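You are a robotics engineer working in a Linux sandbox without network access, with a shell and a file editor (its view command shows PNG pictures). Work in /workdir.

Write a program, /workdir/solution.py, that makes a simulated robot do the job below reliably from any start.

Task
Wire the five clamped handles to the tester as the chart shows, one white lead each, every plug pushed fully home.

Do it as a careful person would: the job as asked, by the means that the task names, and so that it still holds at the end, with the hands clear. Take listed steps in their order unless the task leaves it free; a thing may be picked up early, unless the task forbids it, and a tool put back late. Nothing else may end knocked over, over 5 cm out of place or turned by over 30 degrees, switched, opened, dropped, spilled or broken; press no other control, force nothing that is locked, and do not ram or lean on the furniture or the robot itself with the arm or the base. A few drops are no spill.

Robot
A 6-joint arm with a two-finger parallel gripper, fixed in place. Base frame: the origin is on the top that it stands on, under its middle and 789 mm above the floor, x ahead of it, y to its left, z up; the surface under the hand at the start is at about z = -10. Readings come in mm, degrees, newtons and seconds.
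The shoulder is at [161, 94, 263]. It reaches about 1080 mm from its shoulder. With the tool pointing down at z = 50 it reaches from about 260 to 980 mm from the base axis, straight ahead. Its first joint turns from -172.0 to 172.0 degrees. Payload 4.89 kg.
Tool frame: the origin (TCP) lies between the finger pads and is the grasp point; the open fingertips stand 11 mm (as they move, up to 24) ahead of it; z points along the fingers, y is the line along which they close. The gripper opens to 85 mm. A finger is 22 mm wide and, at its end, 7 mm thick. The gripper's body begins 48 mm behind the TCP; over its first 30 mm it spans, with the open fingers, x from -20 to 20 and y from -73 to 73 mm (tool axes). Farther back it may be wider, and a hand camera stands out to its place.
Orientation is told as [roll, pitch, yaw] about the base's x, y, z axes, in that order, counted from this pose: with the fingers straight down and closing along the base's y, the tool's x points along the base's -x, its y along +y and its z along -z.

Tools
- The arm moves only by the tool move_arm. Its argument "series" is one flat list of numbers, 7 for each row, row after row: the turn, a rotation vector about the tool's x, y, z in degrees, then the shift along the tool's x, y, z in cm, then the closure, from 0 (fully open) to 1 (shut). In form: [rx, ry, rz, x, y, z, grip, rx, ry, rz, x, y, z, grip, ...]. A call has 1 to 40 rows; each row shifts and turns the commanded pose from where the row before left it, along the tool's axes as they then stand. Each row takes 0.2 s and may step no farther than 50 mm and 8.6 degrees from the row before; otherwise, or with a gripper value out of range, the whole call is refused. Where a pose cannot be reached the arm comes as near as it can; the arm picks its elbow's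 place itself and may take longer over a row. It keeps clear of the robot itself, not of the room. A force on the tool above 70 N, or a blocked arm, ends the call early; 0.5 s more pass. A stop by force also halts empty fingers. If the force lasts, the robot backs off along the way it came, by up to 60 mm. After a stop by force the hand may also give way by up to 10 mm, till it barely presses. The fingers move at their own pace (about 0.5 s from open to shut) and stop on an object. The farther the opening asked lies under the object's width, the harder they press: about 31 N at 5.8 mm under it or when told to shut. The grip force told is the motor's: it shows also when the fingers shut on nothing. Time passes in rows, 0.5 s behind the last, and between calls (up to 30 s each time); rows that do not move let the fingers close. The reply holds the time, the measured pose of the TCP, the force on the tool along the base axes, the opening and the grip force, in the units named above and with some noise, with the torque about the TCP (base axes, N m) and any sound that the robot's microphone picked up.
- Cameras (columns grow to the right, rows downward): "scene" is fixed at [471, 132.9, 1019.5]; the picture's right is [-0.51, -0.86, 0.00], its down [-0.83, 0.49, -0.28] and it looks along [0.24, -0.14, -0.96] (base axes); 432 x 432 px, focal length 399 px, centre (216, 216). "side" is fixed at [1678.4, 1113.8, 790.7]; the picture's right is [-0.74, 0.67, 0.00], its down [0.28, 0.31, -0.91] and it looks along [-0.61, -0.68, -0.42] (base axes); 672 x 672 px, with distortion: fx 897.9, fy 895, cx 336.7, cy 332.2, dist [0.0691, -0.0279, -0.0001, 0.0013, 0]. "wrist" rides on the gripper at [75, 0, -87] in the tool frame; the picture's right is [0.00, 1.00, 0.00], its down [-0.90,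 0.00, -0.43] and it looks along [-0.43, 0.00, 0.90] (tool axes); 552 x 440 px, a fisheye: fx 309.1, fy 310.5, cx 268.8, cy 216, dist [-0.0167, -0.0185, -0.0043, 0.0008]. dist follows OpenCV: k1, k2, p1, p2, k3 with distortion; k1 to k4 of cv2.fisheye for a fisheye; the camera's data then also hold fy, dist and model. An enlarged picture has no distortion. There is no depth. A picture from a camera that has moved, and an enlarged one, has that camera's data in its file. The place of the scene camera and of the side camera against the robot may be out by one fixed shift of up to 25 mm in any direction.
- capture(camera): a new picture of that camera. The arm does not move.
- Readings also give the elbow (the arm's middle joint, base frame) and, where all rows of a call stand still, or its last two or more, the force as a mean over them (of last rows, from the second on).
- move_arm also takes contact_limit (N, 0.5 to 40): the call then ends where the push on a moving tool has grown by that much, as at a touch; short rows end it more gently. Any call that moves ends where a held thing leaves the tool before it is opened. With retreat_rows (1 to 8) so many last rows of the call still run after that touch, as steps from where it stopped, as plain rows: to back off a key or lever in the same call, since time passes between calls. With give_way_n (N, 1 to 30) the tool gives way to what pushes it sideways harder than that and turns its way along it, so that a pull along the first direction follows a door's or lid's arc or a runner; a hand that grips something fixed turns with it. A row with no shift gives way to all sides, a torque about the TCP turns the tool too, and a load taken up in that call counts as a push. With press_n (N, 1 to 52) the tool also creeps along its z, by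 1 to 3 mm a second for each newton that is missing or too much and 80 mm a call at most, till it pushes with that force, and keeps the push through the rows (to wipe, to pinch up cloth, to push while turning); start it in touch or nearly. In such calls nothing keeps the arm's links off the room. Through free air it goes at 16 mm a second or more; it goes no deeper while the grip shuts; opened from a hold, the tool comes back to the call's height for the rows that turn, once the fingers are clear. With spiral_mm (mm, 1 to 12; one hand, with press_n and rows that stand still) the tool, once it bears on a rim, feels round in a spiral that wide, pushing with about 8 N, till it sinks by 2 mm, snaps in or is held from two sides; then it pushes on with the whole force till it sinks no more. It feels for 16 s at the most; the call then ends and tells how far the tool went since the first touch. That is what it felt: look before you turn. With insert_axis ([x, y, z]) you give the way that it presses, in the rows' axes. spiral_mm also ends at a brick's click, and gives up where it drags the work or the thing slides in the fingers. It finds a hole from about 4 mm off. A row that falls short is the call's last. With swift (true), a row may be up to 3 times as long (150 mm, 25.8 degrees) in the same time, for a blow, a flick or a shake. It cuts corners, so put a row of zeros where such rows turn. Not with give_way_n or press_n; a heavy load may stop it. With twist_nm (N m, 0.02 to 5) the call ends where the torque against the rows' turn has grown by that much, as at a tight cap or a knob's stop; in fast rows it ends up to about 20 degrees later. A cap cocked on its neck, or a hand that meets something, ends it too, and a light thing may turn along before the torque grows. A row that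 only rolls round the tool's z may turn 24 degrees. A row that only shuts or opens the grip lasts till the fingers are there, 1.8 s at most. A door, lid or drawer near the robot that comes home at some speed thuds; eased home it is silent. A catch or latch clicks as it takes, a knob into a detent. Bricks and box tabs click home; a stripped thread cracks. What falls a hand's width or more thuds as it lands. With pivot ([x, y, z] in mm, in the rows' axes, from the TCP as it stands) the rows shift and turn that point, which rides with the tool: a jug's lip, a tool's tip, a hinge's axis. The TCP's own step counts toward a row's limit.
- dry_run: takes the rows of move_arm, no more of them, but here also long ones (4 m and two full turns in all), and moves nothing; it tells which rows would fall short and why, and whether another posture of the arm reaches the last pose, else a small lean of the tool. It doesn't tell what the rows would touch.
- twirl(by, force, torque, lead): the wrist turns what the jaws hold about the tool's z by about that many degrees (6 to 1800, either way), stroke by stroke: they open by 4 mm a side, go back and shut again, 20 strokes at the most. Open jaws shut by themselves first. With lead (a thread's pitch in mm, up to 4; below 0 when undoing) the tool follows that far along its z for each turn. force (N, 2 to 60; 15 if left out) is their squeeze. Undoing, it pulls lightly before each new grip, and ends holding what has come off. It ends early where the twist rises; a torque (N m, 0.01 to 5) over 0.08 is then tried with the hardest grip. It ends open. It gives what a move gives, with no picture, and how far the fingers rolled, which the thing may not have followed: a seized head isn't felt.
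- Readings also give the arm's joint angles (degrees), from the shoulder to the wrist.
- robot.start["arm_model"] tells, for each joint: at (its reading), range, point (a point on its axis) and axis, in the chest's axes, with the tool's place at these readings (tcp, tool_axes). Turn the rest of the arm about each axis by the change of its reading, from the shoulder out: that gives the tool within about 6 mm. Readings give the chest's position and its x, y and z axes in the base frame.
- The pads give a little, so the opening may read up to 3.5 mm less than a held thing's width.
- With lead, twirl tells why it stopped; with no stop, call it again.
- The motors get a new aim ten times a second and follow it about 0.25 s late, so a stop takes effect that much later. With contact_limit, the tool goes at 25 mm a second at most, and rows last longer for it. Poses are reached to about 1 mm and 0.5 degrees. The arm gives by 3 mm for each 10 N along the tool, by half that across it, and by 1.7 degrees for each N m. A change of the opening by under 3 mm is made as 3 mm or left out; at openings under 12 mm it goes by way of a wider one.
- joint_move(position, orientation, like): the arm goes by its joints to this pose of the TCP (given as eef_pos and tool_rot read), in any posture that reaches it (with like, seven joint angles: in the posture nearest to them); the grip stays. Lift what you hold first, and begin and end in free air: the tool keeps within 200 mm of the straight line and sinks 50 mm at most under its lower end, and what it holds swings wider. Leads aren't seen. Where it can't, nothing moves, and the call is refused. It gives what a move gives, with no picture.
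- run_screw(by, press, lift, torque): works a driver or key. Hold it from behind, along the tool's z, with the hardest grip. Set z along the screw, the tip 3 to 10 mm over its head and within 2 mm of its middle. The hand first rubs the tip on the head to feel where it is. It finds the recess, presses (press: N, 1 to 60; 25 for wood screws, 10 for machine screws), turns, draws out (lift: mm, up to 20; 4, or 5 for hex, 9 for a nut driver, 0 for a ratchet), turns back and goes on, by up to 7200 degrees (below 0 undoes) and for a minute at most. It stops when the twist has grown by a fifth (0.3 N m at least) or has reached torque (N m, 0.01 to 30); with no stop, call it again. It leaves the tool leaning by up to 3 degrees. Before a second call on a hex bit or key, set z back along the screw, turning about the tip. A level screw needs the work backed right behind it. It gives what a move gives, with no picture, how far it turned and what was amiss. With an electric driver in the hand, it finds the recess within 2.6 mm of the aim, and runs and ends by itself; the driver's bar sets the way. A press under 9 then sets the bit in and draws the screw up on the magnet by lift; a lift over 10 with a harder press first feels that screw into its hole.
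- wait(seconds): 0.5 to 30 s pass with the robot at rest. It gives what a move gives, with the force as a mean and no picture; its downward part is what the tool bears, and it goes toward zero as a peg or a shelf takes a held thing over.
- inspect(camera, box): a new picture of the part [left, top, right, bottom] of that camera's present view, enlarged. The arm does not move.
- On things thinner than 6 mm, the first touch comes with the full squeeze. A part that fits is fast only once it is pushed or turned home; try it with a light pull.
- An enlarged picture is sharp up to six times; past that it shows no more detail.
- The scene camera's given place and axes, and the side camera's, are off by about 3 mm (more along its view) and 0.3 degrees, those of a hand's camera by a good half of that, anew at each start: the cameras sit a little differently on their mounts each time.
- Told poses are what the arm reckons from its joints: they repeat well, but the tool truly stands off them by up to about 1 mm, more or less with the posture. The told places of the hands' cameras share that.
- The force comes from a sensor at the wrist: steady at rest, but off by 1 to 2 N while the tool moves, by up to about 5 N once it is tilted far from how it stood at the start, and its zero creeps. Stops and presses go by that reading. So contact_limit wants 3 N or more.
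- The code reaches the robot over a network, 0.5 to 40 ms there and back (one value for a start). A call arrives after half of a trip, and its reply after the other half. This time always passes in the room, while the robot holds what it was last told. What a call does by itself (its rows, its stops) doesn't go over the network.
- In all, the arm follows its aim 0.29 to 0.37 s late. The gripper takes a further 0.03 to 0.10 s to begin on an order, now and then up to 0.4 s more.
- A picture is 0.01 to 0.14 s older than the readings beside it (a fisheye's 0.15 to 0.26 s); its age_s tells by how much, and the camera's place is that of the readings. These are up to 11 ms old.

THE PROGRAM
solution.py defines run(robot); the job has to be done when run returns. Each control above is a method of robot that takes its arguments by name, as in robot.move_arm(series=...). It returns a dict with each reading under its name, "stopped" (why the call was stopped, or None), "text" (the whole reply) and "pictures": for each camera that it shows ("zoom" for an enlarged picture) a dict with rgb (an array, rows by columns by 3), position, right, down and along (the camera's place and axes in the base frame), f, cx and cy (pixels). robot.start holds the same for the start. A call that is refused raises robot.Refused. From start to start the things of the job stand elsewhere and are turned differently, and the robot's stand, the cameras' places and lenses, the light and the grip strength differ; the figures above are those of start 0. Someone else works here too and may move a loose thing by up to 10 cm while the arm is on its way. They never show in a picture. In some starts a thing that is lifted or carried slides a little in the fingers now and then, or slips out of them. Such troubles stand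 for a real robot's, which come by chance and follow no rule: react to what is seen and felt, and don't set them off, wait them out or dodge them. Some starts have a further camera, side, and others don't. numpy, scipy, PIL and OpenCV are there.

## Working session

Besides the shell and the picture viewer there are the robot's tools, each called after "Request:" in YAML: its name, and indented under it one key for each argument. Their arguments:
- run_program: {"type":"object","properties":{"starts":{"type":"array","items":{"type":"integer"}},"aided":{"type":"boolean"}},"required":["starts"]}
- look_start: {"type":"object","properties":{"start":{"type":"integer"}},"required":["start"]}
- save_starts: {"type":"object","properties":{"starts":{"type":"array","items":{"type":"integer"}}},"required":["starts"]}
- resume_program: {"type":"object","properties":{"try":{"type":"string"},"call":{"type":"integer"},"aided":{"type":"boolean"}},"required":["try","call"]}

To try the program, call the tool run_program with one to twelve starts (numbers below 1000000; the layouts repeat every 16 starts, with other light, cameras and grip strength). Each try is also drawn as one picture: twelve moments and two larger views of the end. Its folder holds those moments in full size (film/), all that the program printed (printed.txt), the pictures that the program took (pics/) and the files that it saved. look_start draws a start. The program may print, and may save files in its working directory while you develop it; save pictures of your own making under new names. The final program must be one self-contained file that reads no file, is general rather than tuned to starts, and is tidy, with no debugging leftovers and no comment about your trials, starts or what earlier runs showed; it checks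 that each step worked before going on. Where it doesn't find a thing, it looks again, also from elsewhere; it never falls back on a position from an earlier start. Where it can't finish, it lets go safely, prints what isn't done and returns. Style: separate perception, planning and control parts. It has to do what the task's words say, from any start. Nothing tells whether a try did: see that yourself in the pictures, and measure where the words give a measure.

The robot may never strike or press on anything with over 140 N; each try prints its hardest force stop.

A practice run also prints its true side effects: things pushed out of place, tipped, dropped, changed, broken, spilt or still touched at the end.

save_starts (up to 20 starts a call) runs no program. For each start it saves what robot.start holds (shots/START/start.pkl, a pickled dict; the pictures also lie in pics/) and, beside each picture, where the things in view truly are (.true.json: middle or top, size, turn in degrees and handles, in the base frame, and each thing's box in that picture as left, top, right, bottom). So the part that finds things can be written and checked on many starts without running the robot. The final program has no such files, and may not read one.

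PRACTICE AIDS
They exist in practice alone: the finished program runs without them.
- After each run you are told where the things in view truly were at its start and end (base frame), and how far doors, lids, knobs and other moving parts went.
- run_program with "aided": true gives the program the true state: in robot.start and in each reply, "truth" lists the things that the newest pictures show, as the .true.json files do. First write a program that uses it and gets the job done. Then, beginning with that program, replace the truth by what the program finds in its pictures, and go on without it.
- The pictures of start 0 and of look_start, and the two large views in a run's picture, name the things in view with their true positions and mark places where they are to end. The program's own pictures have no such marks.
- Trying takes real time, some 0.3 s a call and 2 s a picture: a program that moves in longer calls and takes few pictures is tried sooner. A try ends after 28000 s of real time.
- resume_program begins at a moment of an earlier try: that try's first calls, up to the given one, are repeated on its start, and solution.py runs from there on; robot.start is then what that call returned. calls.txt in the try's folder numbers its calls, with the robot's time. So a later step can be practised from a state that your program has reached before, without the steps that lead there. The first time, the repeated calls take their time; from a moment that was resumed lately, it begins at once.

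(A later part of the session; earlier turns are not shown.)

View /workdir/v/a.png

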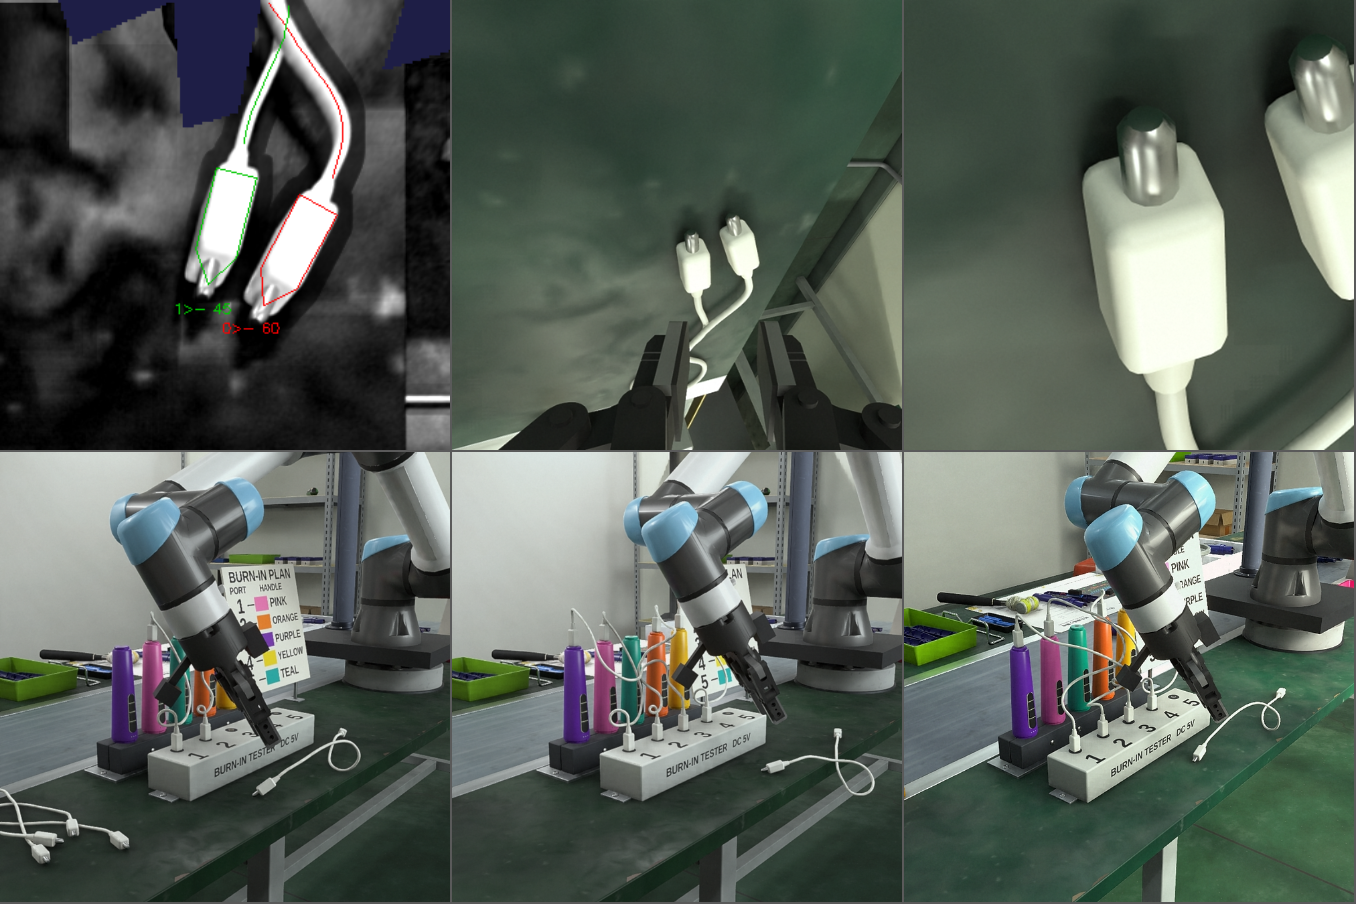

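```bash
cd /workdir && wc -l dev/p*.py && cat dev/p7_job.py
```

```text
  122 dev/p0_head.py
  153 dev/p1_view.py
  115 dev/p2_rig.py
  213 dev/p3_top.py
   92 dev/p4_kin.py
  148 dev/p5_plan.py
  291 dev/p5b_grasp.py
  190 dev/p6_ctl.py
  385 dev/p7_job.py
   19 dev/probe.py
 1728 total
class Surveyor:
    """Finds the tester, the handles and the chart."""

    SOCKET_VIEWS = [((-20, -50, 480), (100, -50, 0), 0), ((0, -200, 480), (0, 40, 0), 90),
                    ((130, -50, 450), (-40, -20, 0), 135), ((0, 130, 420), (0, 0, 60), 90),
                    ((-120, 60, 450), (20, 0, 40), 65), ((-100, -170, 480), (40, 30, 0), 65),
                    ((100, 80, 430), (-20, 0, 40), 115), ((0, -50, 500), (0, 20, 0), 90)]
    CHART_VIEWS = [(-250, 140, 350), (-180, 170, 340), (-220, 100, 420)]

    def __init__(self, robot, arm, camera):
        self.robot, self.arm, self.camera = robot, arm, camera
        self.kinematics = Kinematics(robot.start)

    def survey(self):
        """Returns the workspace, the ports from 1 to 5, and the handles that go with them."""
        found = self.measure_sockets(Workspace(self.kinematics, Bench.under(self.find_ports())))
        self.camera.correction = found.correction
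        space = Workspace(self.kinematics, Bench.under(found.ports))
        order = pair_by_colour(self.read_chart(space), found.colours)
        return space, found.ports, found.handles[order]

    def find_ports(self):
        """Finds the ports roughly with the scene camera, swinging the arm out of its way."""
        self.arm.shift(UP * (400 - self.arm.aim.p[2]))
        raised, view = self.arm.aim, View(self.robot.start["pictures"]["scene"])
        for swing in (None, 0, 30, -25):
            if swing is not None:
                goal = Pose(np.zeros(3), turn(UP, swing)).carrying(raised)
                self.arm.travel(self.arm.line(goal), still=2)
                view = View(self.robot.capture(camera="scene")["pictures"]["scene"])
            row = port_row(view)
            if row is not None:
                return view.at_height(row, PORT_HEIGHT - 5)
        raise Setback("the tester was not found")

    def measure_sockets(self, space):
        bench, spots = space.bench, []
        rig = bench.world(list(itertools.product((-175, 175), (-135, 50), (50, 150))))
        for count, (eye, target, down) in enumerate(self.SOCKET_VIEWS, 1):
            self.arm.go(space, looking(*bench.world([eye, target]), bench.R @ heading(down)))
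            spots += round_spots(self.camera.view_of(rig))
            found = count >= 4 and survey_sockets(spots, bench)
            if found:
                return found
        raise Setback("the sockets were not found")

    def read_chart(self, space):
        bench, chart = space.bench, space.bench.chart()
        corners = chart.world([(x, 0, z) for x in (-140, 140) for z in (0, 260)])
        for eye in self.CHART_VIEWS:
            pose = looking(bench.world(eye), chart.world([0, 0, 40]), bench.R[:, 1])
            if space.room([pose], self.arm.gap)[0][0] > 5:
                self.arm.go(space, pose)
                colours = chart_colours(self.camera.view_of(corners), bench)
                if colours is not None:
                    return colours
        raise Setback("the chart could not be read")


class Hand:
    """Picks plugs up, puts them down, plugs them in and pulls them out."""

    def __init__(self, arm, camera, space):
        self.arm, self.camera, self.space = arm, camera, space
        self.held = None            # the pose, in the tool, of what it last picked up
        self.slanted = False        # whether that can be plugged in as it is held

    def routes(self):
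        return Routes(self.space, self.held)

    def pick(self, sighting):
        """Takes a lead. Over a plug it hovers until a close look agrees with the grasp."""
        self.arm.opening = OPENING
        grasp = best_grasp(self.space, sighting)
        for _ in range(3):
            if grasp is None:
                break
            self.arm.go(self.space, grasp.tool.shifted(30 * UP))
            if grasp.width == CORD_WIDTH:
                break
            sighting = self.camera.sight_near(self.space, sighting.plug.p, 20).recalling(sighting)
            as_planned = grasp if norm(grasp.thing.p - sighting.plug.p) < 3 else None
            grasp = best_grasp(self.space, sighting) or as_planned
            if grasp and norm(self.arm.aim.turn_to(grasp.tool)) < 25:
                break
        if grasp is None:
            raise Setback("there is no room to grasp the lead")
        self.close_on(grasp)
        self.arm.shift(24 * UP, step=15)

    def close_on(self, grasp):
        """Feels for the top with the open fingers and shuts them just above it."""
        arm = self.arm
        arm.opening = grasp.opening
        arm.travel(self.space.sweep([arm.aim, grasp.tool.shifted(18 * UP)], 20), still=2)
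        arm.travel(arm.line(grasp.tool.shifted(15 * UP)))
        for _ in range(2):
            arm.feel(grasp.tool.p - 6 * UP - arm.aim.p)
            height = (arm.pose.p - grasp.tool.p)[2]
            if height < 3:
                break
        if height > 7:
            raise Setback("the fingers came down on something")
        height = max(height + min(grasp.clearance, 1), min(height, 0) + grasp.clearance)
        arm.follow(arm.line(grasp.tool.shifted(height * UP)))
        arm.shut_on(grasp.width)
        held, flat = arm.pose.inverse().carrying(grasp.thing), np.array([1.0, 0.0, 1.0])
        self.held = Pose(held.p * flat, axes_from(held.R[:, 2] * flat, held.R[:, 0] * flat))
        self.slanted = grasp.slanted

    def put_down(self, x, berths):
        """Sets what it holds down in the lane and lets go; returns that place."""
        arm = self.arm
        arm.carry(self.routes().to_lane(arm.aim, x, berths))
        arm.feel(-18 * UP)
        place = arm.pose.world(self.held.p)
        arm.follow([arm.pose.shifted(UP)])
        arm.set_jaws(WIDE_OPENING)
        arm.shift(70 * UP, step=25, still=2)
        return place

    def regrip(self, x, berths):
        """Puts the plug down in the lane and takes it anew until it is in the slanted grasp."""
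        for attempt in range(4):
            if not self.slanted:
                place = self.put_down(x - 15 * attempt, np.roll(berths, -3 * attempt, axis=0))
                self.pick(self.camera.sight_near(self.space, place, 55))
        if not self.slanted:
            raise Setback("the plug does not stay as it is laid")

    def let_go(self):
        """Takes what it holds back to the top, and lifts the fingers clear."""
        arm, bench = self.arm, self.space.bench
        if arm.opening == 0 and arm.gap > 1.5:
            arm.follow(arm.way_back())
            x, _, height = bench.local(arm.pose.p)
            if height > 70:
                with contextlib.suppress(Setback):
                    arm.go(self.space, Pose(bench.world([min(x + 50, 140), LANE, 65]),
                                            axes_from(-UP, arm.aim.R[:, 0])))
                    arm.feel(-38 * UP)
            arm.set_jaws(WIDE_OPENING)
        else:
            arm.set_jaws(OPENING)
        arm.follow(arm.line(arm.aim.shifted(15 * UP - 25 * arm.aim.R[:, 2]), 15))

    def plug_in(self, socket):
        """Plugs in the held plug, which hovers over the socket, and backs away from it. Returns
        the tool's pose round the seated plug and the plug's pose in the tool."""
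        arm, seated = self.arm, self.arm.seated
        plug = arm.pose.carrying(self.held)
        ahead, plainness = plug_advance(self.camera.close_up(plug), plug)
        if plainness > 0.45:
            if not -3.5 < ahead < 8:
                raise Setback("the plug has slid in the fingers")
            self.held = self.held.shifted(ahead * self.held.R[:, 0])
        rest, upright = self.find_socket(socket, seated)
        self.push_home(socket, rest, upright, seated)
        if arm.seated <= seated:
            self.pull_out(rest)
            raise Setback("the plug did not snap home")
        seat = arm.pose, self.held
        arm.set_jaws(OPENING)
        arm.follow(way_out(*seat))
        return seat

    def pin_from(self, socket):
        """The way from the socket's mouth to the tip of the held plug's pin."""
        return self.arm.pose.carrying(self.held).world([PIN_END, 0, 0]) - socket

    def find_socket(self, socket, seated):
        """Feels the pin's tip into the socket. Returns the force's reading in free air and the
        tool's axes that hold the pin upright."""
        arm = self.arm
        outward = unit(level(arm.pose.carrying(self.held).R[:, 2]))
        for miss in (0, -5, 5):
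            over = Pose(socket + miss * outward + (PIN_END + 5) * UP, axes_from(outward, -UP))
            arm.settle(over.carrying(self.held.inverse()))
            hover, rest = arm.aim, arm.force
            if arm.feel(-13 * UP):
                touch = max(self.pin_from(socket)[2], -0.5)
                caught = arm.probe(self.held.R[:, 0], rest)
                tip = self.pin_from(socket)
                leeway = 7.5 + abs(miss) / 2 if tip[2] < touch - 1.7 else 4 * caught
                if arm.seated > seated or (tip[2] > -12 and norm(level(tip)) < leeway):
                    return rest, hover.R
            arm.shift(UP * (hover.p - arm.aim.p)[2], step=5)
        raise Setback("the pin did not find the socket")

    def push_home(self, socket, rest, upright, seated):
        """Pushes the plug in, rocking it where it jams, until it snaps; then a little harder."""
        arm, pivot = self.arm, self.held.world([PIN_END - 3, 0, 0])
        side = 1 if arm.pose.carrying(self.held).local(socket)[2] > 0 else -1

        def push(force, rock):
            axes = upright @ turn(self.held.R[:, 1], side * rock) @ arm.pose.R.T @ arm.aim.R
            return arm.bear(pose_with(pivot, arm.aim.world(pivot), axes), -UP, rest, force)

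        def slid():
            return self.pin_from(socket)[2] < -14

        load, rock, steps = 0, 0, list(PUSHES)
        while steps and arm.seated <= seated and not slid():
            force, rock = steps.pop(0)
            load = push(force, rock)
        for sway in (0, 2, -2, 0):
            if not slid():
                push(np.clip(load + 10, 24, HARDEST_PUSH), rock + sway)
        arm.relax()

    def pull_out(self, rest):
        arm, height = self.arm, self.arm.pose.p[2]
        for _ in range(20):
            if arm.bear(arm.aim, UP, rest, HARDEST_PUSH) < 8 and arm.pose.p[2] > height + 9:
                break
        arm.relax()
        arm.shift(HOVER * UP, step=6)

    def unplug(self, tool, held):
        """Takes a seated plug as it was let go, and pulls it out."""
        arm, seated = self.arm, self.arm.seated
        rows = way_out(tool, held)
        arm.go(self.space, rows[-1])
        arm.travel(rows[::-1] + [tool], still=2, contact_limit=HARDEST_TUG)
        rest = arm.force
        arm.shut_on(PLUG_WIDTH)
        self.held, self.slanted = held, True
        self.pull_out(rest)
        arm.trail = [arm.aim]
        if arm.seated == seated:
            arm.set_jaws(OPENING)
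            raise Setback("the plug did not come out")


class Job:
    """Wires one lead after the other, and starts a step anew where it did not work."""

    ATTEMPTS = 12

    def __init__(self, arm, camera, space):
        self.arm, self.camera, self.space, self.bench = arm, camera, space, space.bench
        self.hand = Hand(arm, camera, space)
        self.left_lying = []        # the plugs of the other loose leads
        self.tail = None            # where the present lead's tail was laid
        self.tried = []             # where leads were picked at

    def look_over(self, area, used):
        """The sightings in an area of the top, from a place unlike those used so far."""
        self.arm.opening = OPENING
        points = open_ground(self.bench, area)
        used += self.space.viewpoints(points, 400, OPENING, self.arm.aim, used)[:1]
        self.arm.go(self.space, used[-1])
        return Sighting.all_on(self.camera.map_of(self.space, area))

    def look_for_leads(self, count):
        """Looks over the whole top, and again from elsewhere while it finds too few plugs."""
        used, sightings = [], []
        for area in (FAR_HALF, NEAR_HALF, NEAR_HALF, FAR_HALF):
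            sightings += [new for new in self.look_over(area, used)
                          if all(norm(new.plug.p - old.plug.p) > 9 for old in sightings)]
            if len(sightings) >= 2 * count:
                break
        return sightings

    def is_new(self, plug):
        """Whether a plug is none of those that were left lying."""
        return plug.partner is None and all(norm(plug.p - old.p) > 12 for old in self.left_lying)

    def find_free_end(self, port):
        """The sighting of the plug whose cord runs to this port, or None."""
        def rest_of_way(plug):
            return norm(level(plug.cord[-1] - port))

        used, x = [], self.bench.local(port)[0]
        for left, right in ((-380, 100), (-380, 100), (-120, 320)):
            ends = [s for s in self.look_over(((x + left, -115), (x + right, FRONT)), used)
                    if self.is_new(s.plug) and s.plug.cord_length() + rest_of_way(s.plug) < 440]
            if ends:
                return min(ends, key=lambda s: rest_of_way(s.plug) + norm(s.plug.p - self.tail) / 2)
        return None

    def pick_loose_lead(self, count):
        """Takes one of the loose leads by an end; returns whether all of it was in sight."""
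        sightings = self.look_for_leads(count)
        sighting = next_lead(self.space, sightings, self.tried)
        if sighting is None:
            raise Setback("no loose lead within reach was found")
        plug = sighting.plug
        self.tried.append(plug.p)
        self.left_lying = other_leads(plug, [s.plug for s in sightings]) if count > 1 else []
        self.hand.pick(sighting)
        return plug.partner is not None

    def lay_out(self, x, side, free=True):
        """Lifts the held lead, with care unless it is known to be free, and lays its tail in the
        lane, again and again until it is seen there."""
        arm, routes = self.arm, self.hand.routes()
        arm.carry(routes.aloft(arm.aim), **({} if free else {"contact_limit": HARDEST_TUG}))
        aim = line = LANE - 10 + 10 * side
        area = ((x - 90, 0), (x + 160, FRONT))
        for _ in range(7):
            arm.carry(routes.lay_tail(arm.aim, x, aim, side), still=3)
            arm.trail = [arm.aim]
            top = self.camera.map_of(self.space, area)
            tails = [plug.p for plug in top.plugs() if self.is_new(plug)]
            if tails:
                self.tail = min(tails, key=lambda tail: norm(self.bench.local(tail) - [x, aim, 0]))
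                miss = self.bench.local(self.tail)[1] - line
                if -30 < miss < 40:
                    return
            else:
                brink = self.bench.world(np.linspace((x - 80, 158, 6), (x + 150, 158, 6), 200))
                miss = 30 if top.whiteness(brink).max() > 0.7 else -20
            aim = np.clip(aim - miss, 55, 155)
        raise Setback("the lead's tail would not lie in the lane")

    def connect_port(self, port, free):
        """Lays the held lead along the lane and plugs its head into the port."""
        arm, hand = self.arm, self.hand
        tail, head = lane_places(self.bench, port, self.left_lying)
        if not hand.slanted:
            self.lay_out(tail, -1, free)
            hand.regrip(head, HEAD_BERTHS)
            free = True
        self.lay_out(max(tail, self.bench.local(port)[0] - 210), 1, free)
        arm.carry(hand.routes().to_port(arm.aim, port), still=2)
        return hand.plug_in(port)

    def connect_handle(self, sighting, port, handle):
        arm, hand = self.arm, self.hand
        hand.pick(sighting)
        hand.regrip(self.bench.local(port)[0] - 170, TAIL_BERTHS)
        arm.carry(hand.routes().to_handle(arm.aim, port, handle), still=2,
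                  contact_limit=HARDEST_TUG)
        hand.plug_in(handle)
        self.space.add_lead(port, handle)

    def wire(self, port, handle, count):
        """Wires one of so many loose leads. If its free end is lost or out of reach once the
        other is in the port, the lead is unplugged and laid out anew."""
        seat, tries_left = None, 0
        for _ in range(self.ATTEMPTS):
            try:
                if not tries_left:
                    if seat:
                        self.hand.unplug(*seat)
                    free, seat = not seat and self.pick_loose_lead(count), None
                    seat = self.connect_port(port, free)
                    if not self.camera.shows_home(port, seat[0].carrying(seat[1])):
                        raise Setback("something lies under the plug")
                    tries_left = 4
                sighting = self.find_free_end(port)
                if not sighting or not best_grasp(self.space, sighting):
                    tries_left = 0
                else:
                    tries_left -= 1
                    return self.connect_handle(sighting, port, handle)
            except Setback as setback:
                print(f"Trying again: {setback}.")
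                self.hand.let_go()
        raise Setback("a lead could not be wired in spite of several attempts")

    def withdraw(self):
        """Parks the hand high over the front of the bench."""
        with contextlib.suppress(Setback):
            self.arm.go(self.space, Pose(self.bench.world([-150, 110, 400]),
                                         axes_from(-UP, -self.bench.R[:, 1])))


def run(robot):
    arm = Arm(robot)
    camera = HandCamera(robot, arm)
    job, unwired = None, [1, 2, 3, 4, 5]
    try:
        space, ports, handles = Surveyor(robot, arm, camera).survey()
        job = Job(arm, camera, space)
        for port, handle in zip(ports, handles):
            job.wire(port, handle, len(unwired))
            print(f"Port {unwired.pop(0)} is wired.")
    except Setback as setback:
        print(f"Not done: ports {unwired} are not wired, because {setback}.")
    if job:
        job.withdraw()
    if not unwired and arm.seated < 10:
        print("Not done: a plug was heard to come out again.")
```

```bash
cd /workdir && cat dev/p0_head.py dev/p3_top.py
```

```text
"""Wire five clamped handles to the burn-in tester as the chart shows.

Lengths are in mm and angles in degrees; places are in the robot's base frame unless
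they are called bench coordinates (see Bench).
"""
import contextlib
import itertools
from dataclasses import dataclass

import cv2
import numpy as np
from scipy import ndimage
from scipy.optimize import least_squares, linear_sum_assignment
from scipy.spatial.transform import Rotation

# ======================================================================================
# Geometry
# ======================================================================================

UP = np.array([0.0, 0.0, 1.0])
TOOL_DOWN = np.diag([-1.0, 1.0, -1.0])


def unit(v):
    v = np.asarray(v, float)
    return v / np.maximum(np.linalg.norm(v, axis=-1, keepdims=True), 1e-12)


def norm(v):
    return np.linalg.norm(v, axis=-1)


def level(v):
    """The horizontal part of a vector."""
    return np.asarray(v, float) * [1.0, 1.0, 0.0]


def turn(axis, degrees):
    return Rotation.from_rotvec(unit(axis) * np.radians(degrees)).as_matrix()


def heading(degrees):
    """Level unit vectors, turned from x about z."""
    angle = np.radians(degrees)
    return np.stack([np.cos(angle), np.sin(angle), 0 * angle], axis=-1)


def angle_between(a, b):
    return float(np.degrees(np.arccos(np.clip(unit(a) @ unit(b), -1, 1))))


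def axes_from(z, x):
    """Right-handed axes with this z, and with x as near to the given one as can be."""
    z = unit(z)
    x = unit(np.asarray(x, float) - z * np.dot(x, z))
    return np.column_stack([x, np.cross(z, x), z])


@dataclass(eq=False)
class Pose:
    """A place p with axes R (as columns)."""
    p: np.ndarray
    R: np.ndarray

    def world(self, points):
        return np.asarray(points, float) @ self.R.T + self.p

    def local(self, points):
        return (np.asarray(points, float) - self.p) @ self.R

    def shifted(self, by):
        return Pose(self.p + by, self.R)

    def carrying(self, other):
        return Pose(self.world(other.p), self.R @ other.R)

    def inverse(self):
        return Pose(-self.p @ self.R, self.R.T)

    def turn_to(self, other):
        """The rotation vector (degrees, own axes) that leads to the other pose's axes."""
        return Rotation.from_matrix(self.R.T @ other.R).as_rotvec(degrees=True)


ORIGIN = Pose(np.zeros(3), np.eye(3))


@dataclass
class Box:
    """A box between two corners, given in a frame."""
    frame: Pose
    low: tuple
    high: tuple

    def distance(self, points):
        local = self.frame.local(points)
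        over = np.maximum(self.low - local, local - self.high)
        return norm(np.maximum(over, 0)) + np.minimum(over.max(-1), 0)

    def hides(self, eye, points, margin=0.0):
        """Whether it cuts the lines of sight from the eye to the points."""
        start = self.frame.local(eye)
        sight = self.frame.local(points) - start + 1e-9
        cuts = (self.low - start - margin) / sight, (self.high - start + margin) / sight
        enter, leave = np.minimum(*cuts).max(-1), np.maximum(*cuts).min(-1)
        return np.maximum(enter, 0) < np.minimum(leave, 1)


def pose_with(point, at, R):
    """The pose with axes R whose own point lies at a given place."""
    return Pose(np.asarray(at, float) - R @ point, R)


def between(a, b, step, degrees, pivot=(0.0, 0.0, 0.0)):
    """Even steps from pose a (left out) to pose b; the pivot goes in a straight line."""
    start, end, rotation = a.world(pivot), b.world(pivot), a.turn_to(b)
    count = max(1, int(np.ceil(max(norm(end - start) / step, norm(rotation) / degrees))))
    shares = np.arange(1, count + 1) / count
    turns = Rotation.from_rotvec(np.outer(shares, rotation), degrees=True).as_matrix()
    return [pose_with(pivot, start + s * (end - start), a.R @ t) for s, t in zip(shares, turns)]


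# ---- leads on the top ----------------------------------------------------------------

# A plug's own frame lies in the middle of its body, with x along the pin.
PLUG_WIDTH = 12.0
BODY_END = 12.0
PIN_END = 21.0
CORD_WIDTH = 4.0
LIFT = 0.21             # how far a lying plug's middle rises with each degree of tilt


def plug_pattern():
    """Points round a lying plug, weighted up where it is white and down where it is not."""
    fields = [((-10, -5, 0, 5, 10), (0, 4.3), 1.0),                 # body
              ((-10, -5, 0, 5, 10), (8.5,), -0.5),                  # beside it
              ((-19, -16, 16, 19), (6,), -0.4)]                     # off its shoulders
    return np.array([(x, side * y, weight / (2 * len(xs) * len(ys)))
                     for xs, ys, weight in fields for x in xs for y in ys for side in (-1, 1)])


@dataclass(eq=False)
class Plug(Pose):
    """A plug as if it lay flat on the top."""
    cord: np.ndarray = None     # as far as it is in sight
    partner: "Plug" = None      # the plug at the cord's other end
    tilt: float = 0.0           # how steeply its pin rises

    def cord_length(self):
        return norm(np.diff(self.cord, axis=0)).sum()

    def resting(self):
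        """Its true pose."""
        return Pose(self.p + LIFT * abs(self.tilt) * UP, self.R @ turn([0, 1, 0], -self.tilt))

    def note_tilt(self, tilt, eye):
        """A tilted plug stands higher, and so nearer to the eye than it seemed."""
        ahead, _, height = self.local(eye)
        self.p, self.tilt = self.world([LIFT * abs(tilt) * ahead / height, 0, 0]), tilt


class TopMap:
    """How white each cell of a part of the top is, from 0 to 1, as seen from one place."""

    def __init__(self, views, bench, area, cell, screens):
        self.eye, self.cell = views[0].pose.p, cell
        self.frame = bench.shifted(bench.R @ [*area[0], PLUG_WIDTH / 2])
        x, y = np.meshgrid(*(np.arange(0, side, cell) for side in np.subtract(area[1], area[0])))
        self.points = self.frame.world(np.stack([x, y, 0 * x], axis=-1))
        red, shown = np.zeros(x.shape, np.float32), np.zeros(x.shape, bool)
        for view in views:
            inside = view.shows(self.points, 1)
            red[inside] = view.colours(self.points)[inside, 0]
            shown |= inside
        hidden = np.any([box.hides(self.eye, self.points[::2, ::2], 1.5) for box in screens], axis=0)
        self.seen = shown & ~hidden.repeat(2, 0).repeat(2, 1)[:x.shape[0], :x.shape[1]]
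        red = cv2.GaussianBlur(red, (0, 0), 0.6)
        red[~self.seen] = np.median(red[self.seen]) if self.seen.any() else 0
        ground = ndimage.grey_opening(red, int(34 / cell))
        peak = ndimage.maximum_filter(red, int(9 / cell))
        self.bright = (red - ground) * self.seen
        self.white = np.clip(1.25 * self.bright / np.maximum(peak - ground, 50 + ground / 2), 0, 1)

    def sample(self, image, points):
        cells = np.moveaxis(self.frame.local(points)[..., 1::-1], -1, 0) / self.cell
        return ndimage.map_coordinates(image, cells, output=float, order=1)

    def whiteness(self, points):
        return self.sample(self.white, points)

    def matches(self, places, angles, pattern):
        """A pattern's score at each place under each angle."""
        offsets = (pattern[:, :1] * heading(angles)[:, None]
                   + pattern[:, 1:2] * heading(angles + 90)[:, None])
        return self.whiteness(places[:, None, None] + offsets) @ pattern[:, 2]

    def plugs(self):
        """The plugs that lie here, each with its cord traced."""
        thickness = ndimage.distance_transform_edt(self.white > 0.5) * self.cell
        skip = int(np.ceil(0.9 / self.cell))
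        places = self.points[::skip, ::skip][thickness[::skip, ::skip] > 4.8][:4000]
        angles, plugs = np.arange(0, 180, 10), []
        scores = self.matches(places, angles, plug_pattern())
        while scores.size and scores.max() > 0.55:
            i, j = np.unravel_index(scores.argmax(), scores.shape)
            plugs.append(self.facing(self.fit_body(places[i], angles[j])))
            local = np.abs(plugs[-1].local(places))
            scores[(local[:, 0] < 22) & (local[:, 1] < 9.5)] = 0
        for plug in plugs:
            plug.cord, plug.partner = self.trace(plug, [p for p in plugs if p is not plug])
        return plugs

    def fit_body(self, place, angle):
        """Centres a rough find between the edges of the plug's body."""
        reach = np.arange(-2.0, 3.6, 0.25)

        def shift(starts, way, half):
            lines = [self.whiteness(starts[:, None] + side * (half + reach)[:, None] * way)
                     for side in (1, -1)]
            ahead, behind = (0.25 * np.minimum.accumulate(line, axis=1).sum(1) for line in lines)
            usual = np.median([ahead, behind])
            return np.where(ahead + behind < 2 * usual + 0.8, (ahead - behind) / 2,
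                            np.where(ahead < behind, ahead - usual, usual - behind))

        stations = np.linspace(-8.5, 8.5, 12)
        for _ in range(4):
            along, across = heading(angle), heading(angle + 90)
            slope, aside = np.polyfit(stations, shift(place + np.outer(stations, along), across,
                                                      PLUG_WIDTH / 2), 1)
            ahead = shift(place + np.outer([-4.8, -4.4, 4.4, 4.8], across), along, BODY_END).mean()
            place, angle = place + aside * across + ahead * along, angle + np.degrees(slope)
        return Plug(place, turn(UP, angle))

    def facing(self, body):
        """Turns a fitted body the right way round: the pin is duller and thinner than the
        strain relief, and nothing goes on from it."""
        def more_behind(image, neutral, xs, ys):
            ends = body.world([[(way * x, y, 0) for x in xs for y in ys] for way in (-1, 1)])
            values = self.sample(image, ends) + neutral * (1 - self.sample(self.seen, ends))
            return np.mean(values[0] - values[1])

        full = self.sample(self.bright, body.world([(x, 0, 0) for x in range(-8, 9)])).mean()
        relief = more_behind(self.bright, 0.72 * full, range(15, 21), range(-3, 4)) / max(full, 1)
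        cord = more_behind(self.white, 0.6, range(23, 28), (-1, 0, 1))
        return body if relief + 0.35 * cord > 0 else Plug(body.p, body.R @ turn(UP, 180))

    def trace(self, plug, others):
        """Follows a plug's cord, straight over crossings, to another plug or out of sight."""
        step, bends = 3.0, np.arange(-21, 22, 3.0)
        ahead = np.arange(1, 6)
        path = [plug.world([-PIN_END, 0, 0])]
        angle = np.degrees(np.arctan2(-plug.R[1, 0], -plug.R[0, 0]))
        for _ in range(140):
            angles = angle + bends[:, None, None] + bends[:, None] * (ahead - 1)
            arcs = path[-1] + step * np.cumsum(heading(angles), axis=-2)
            white = np.mean([self.whiteness(arcs + aside * heading(angles + 90))
                             for aside in (-1.2, 0, 1.2)], axis=0)
            score = (np.minimum.accumulate(white, axis=-1).mean(-1)
                     - 0.0005 * bends[:, None] ** 2 - 0.0005 * bends ** 2)
            i, j = np.unravel_index(score.argmax(), score.shape)
            if white[i, j, 0] < 0.3:
                break
            path.append(arcs[i, j, 0])
            angle += bends[i]
            for other in others:
                if (norm(other.world([-PIN_END + 2, 0, 0]) - path[-1]) < 4
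                        and other.R[:, 0] @ heading(angle) > 0.5):
                    return np.array(path), other
        return np.array(path), None


# ---- a plug from close by ------------------------------------------------------------

def face_on(view, plug, xs, ys, z):
    """The picture resampled on a grid in the plug's frame: rows are y, columns are x."""
    x, y = np.meshgrid(xs, ys)
    return view.colours(plug.world(np.stack([x, y, z + 0 * x], axis=-1))).astype(np.float32)


def nose_up(view, plug):
    """How steeply a lying plug's pin rises, told by how its body widens towards the camera along
    the longest stretch where its edges are clean; 0 if there is none."""
    xs, ys = np.arange(-8, 8.1, 0.25), np.arange(4, 10, 0.04)
    widths = 0
    for side in (-1, 1):
        red = face_on(view, plug, xs, side * ys, 4.0)[..., 0]
        widths += ys[ndimage.gaussian_filter(np.sqrt(red), (2.5, 1), order=(1, 0)).argmin(0)]
    ahead, _, height = plug.local(view.pose.p) - 4.0 * UP
    for first, last in ((-8, 8), (-8, 5), (-5, 8), (-8, 2), (-5, 5), (-2, 8)):
        part = (first <= xs) & (xs <= last)
        slope, middle = np.polyfit(xs[part], widths[part], 1)
        if np.std((widths - slope * xs)[part]) < 0.004 * (last - first) and abs(ahead) < height:
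            return float(np.degrees(np.arctan2(slope * height, middle + slope * ahead)))
    return 0.0


def plug_advance(view, plug):
    """How far a plug that faces the camera stands ahead of this pose along its pin, found by
    its outline; and how plain that outline is, from 0 to 1."""
    cell = 0.1
    xs, ys = np.arange(-26, 32, cell), np.arange(-10, 10, cell)
    image = face_on(view, plug, xs, ys, 4.0)
    d_x, d_y = (ndimage.gaussian_filter(image, (1.2, 1.2, 0), order=order)
                for order in ((0, 1, 0), (1, 0, 0)))
    corner = [(10 + 2 * c, 4 + 2 * s, c, s) for c, s, _ in heading(np.arange(0, 81, 10))]
    outline = corner + [(-x, y, -c, s) for x, y, c, s in corner[2:]]
    outline += [(BODY_END, y, 1, 0) for y in np.arange(0.5, 4, 0.5)]
    outline += [(x, 2.65, 0, 1) for x in np.arange(13, 18)]
    x, y, c, s = np.array(outline + [(x, -y, c, -s) for x, y, c, s in outline]).T
    ahead, aside, scale = (grid.reshape(-1, 1) for grid in np.meshgrid(
        np.arange(-10, 10, 0.1), np.arange(-1.5, 1.6, 0.1), (0.94, 0.97, 1.0, 1.03)))
    at = (np.rint((scale * y + aside - ys[0]) / cell).astype(int),
          np.rint((scale * x + ahead - xs[0]) / cell).astype(int))
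    across = norm(d_x[at] * c[:, None] + d_y[at] * s[:, None])
    along = norm(d_y[at] * c[:, None] - d_x[at] * s[:, None])
    scores = (np.maximum(across - along, 0) / (across + 3)).mean(1)
    return float(ahead[scores.argmax(), 0]), float(scores.max())


def gap_over_port(view, port, plug):
    """How far a plug's body stands off the dark ring round its port, told by how much dark shows
    under it; 0 if that is out of sight."""
    towards = unit(level(view.pose.p - port))
    upright = Pose(level(plug.p - port) + port, axes_from(towards, -UP))
    cell, ys = 0.1, np.arange(-4, 4.1, 0.5)
    image = face_on(view, upright, np.arange(-8, 9, cell), ys, 4.0).mean(-1)
    darkest, usual = np.percentile(image, [1, 50])
    dark = ndimage.binary_closing(image < min(0.65 * darkest + 0.35 * usual, 0.7 * usual),
                                  np.ones((1, 7)))
    depth, _, distance = upright.local(view.pose.p)
    widths = np.array([cell * np.sum(ndimage.label(row)[0] == 1) for row in dark])
    gaps = widths + (np.sqrt(PORT_RING ** 2 - ys ** 2) - 4.4) * depth / distance
    return max(float(np.percentile(gaps, 75)), 0.0)
```

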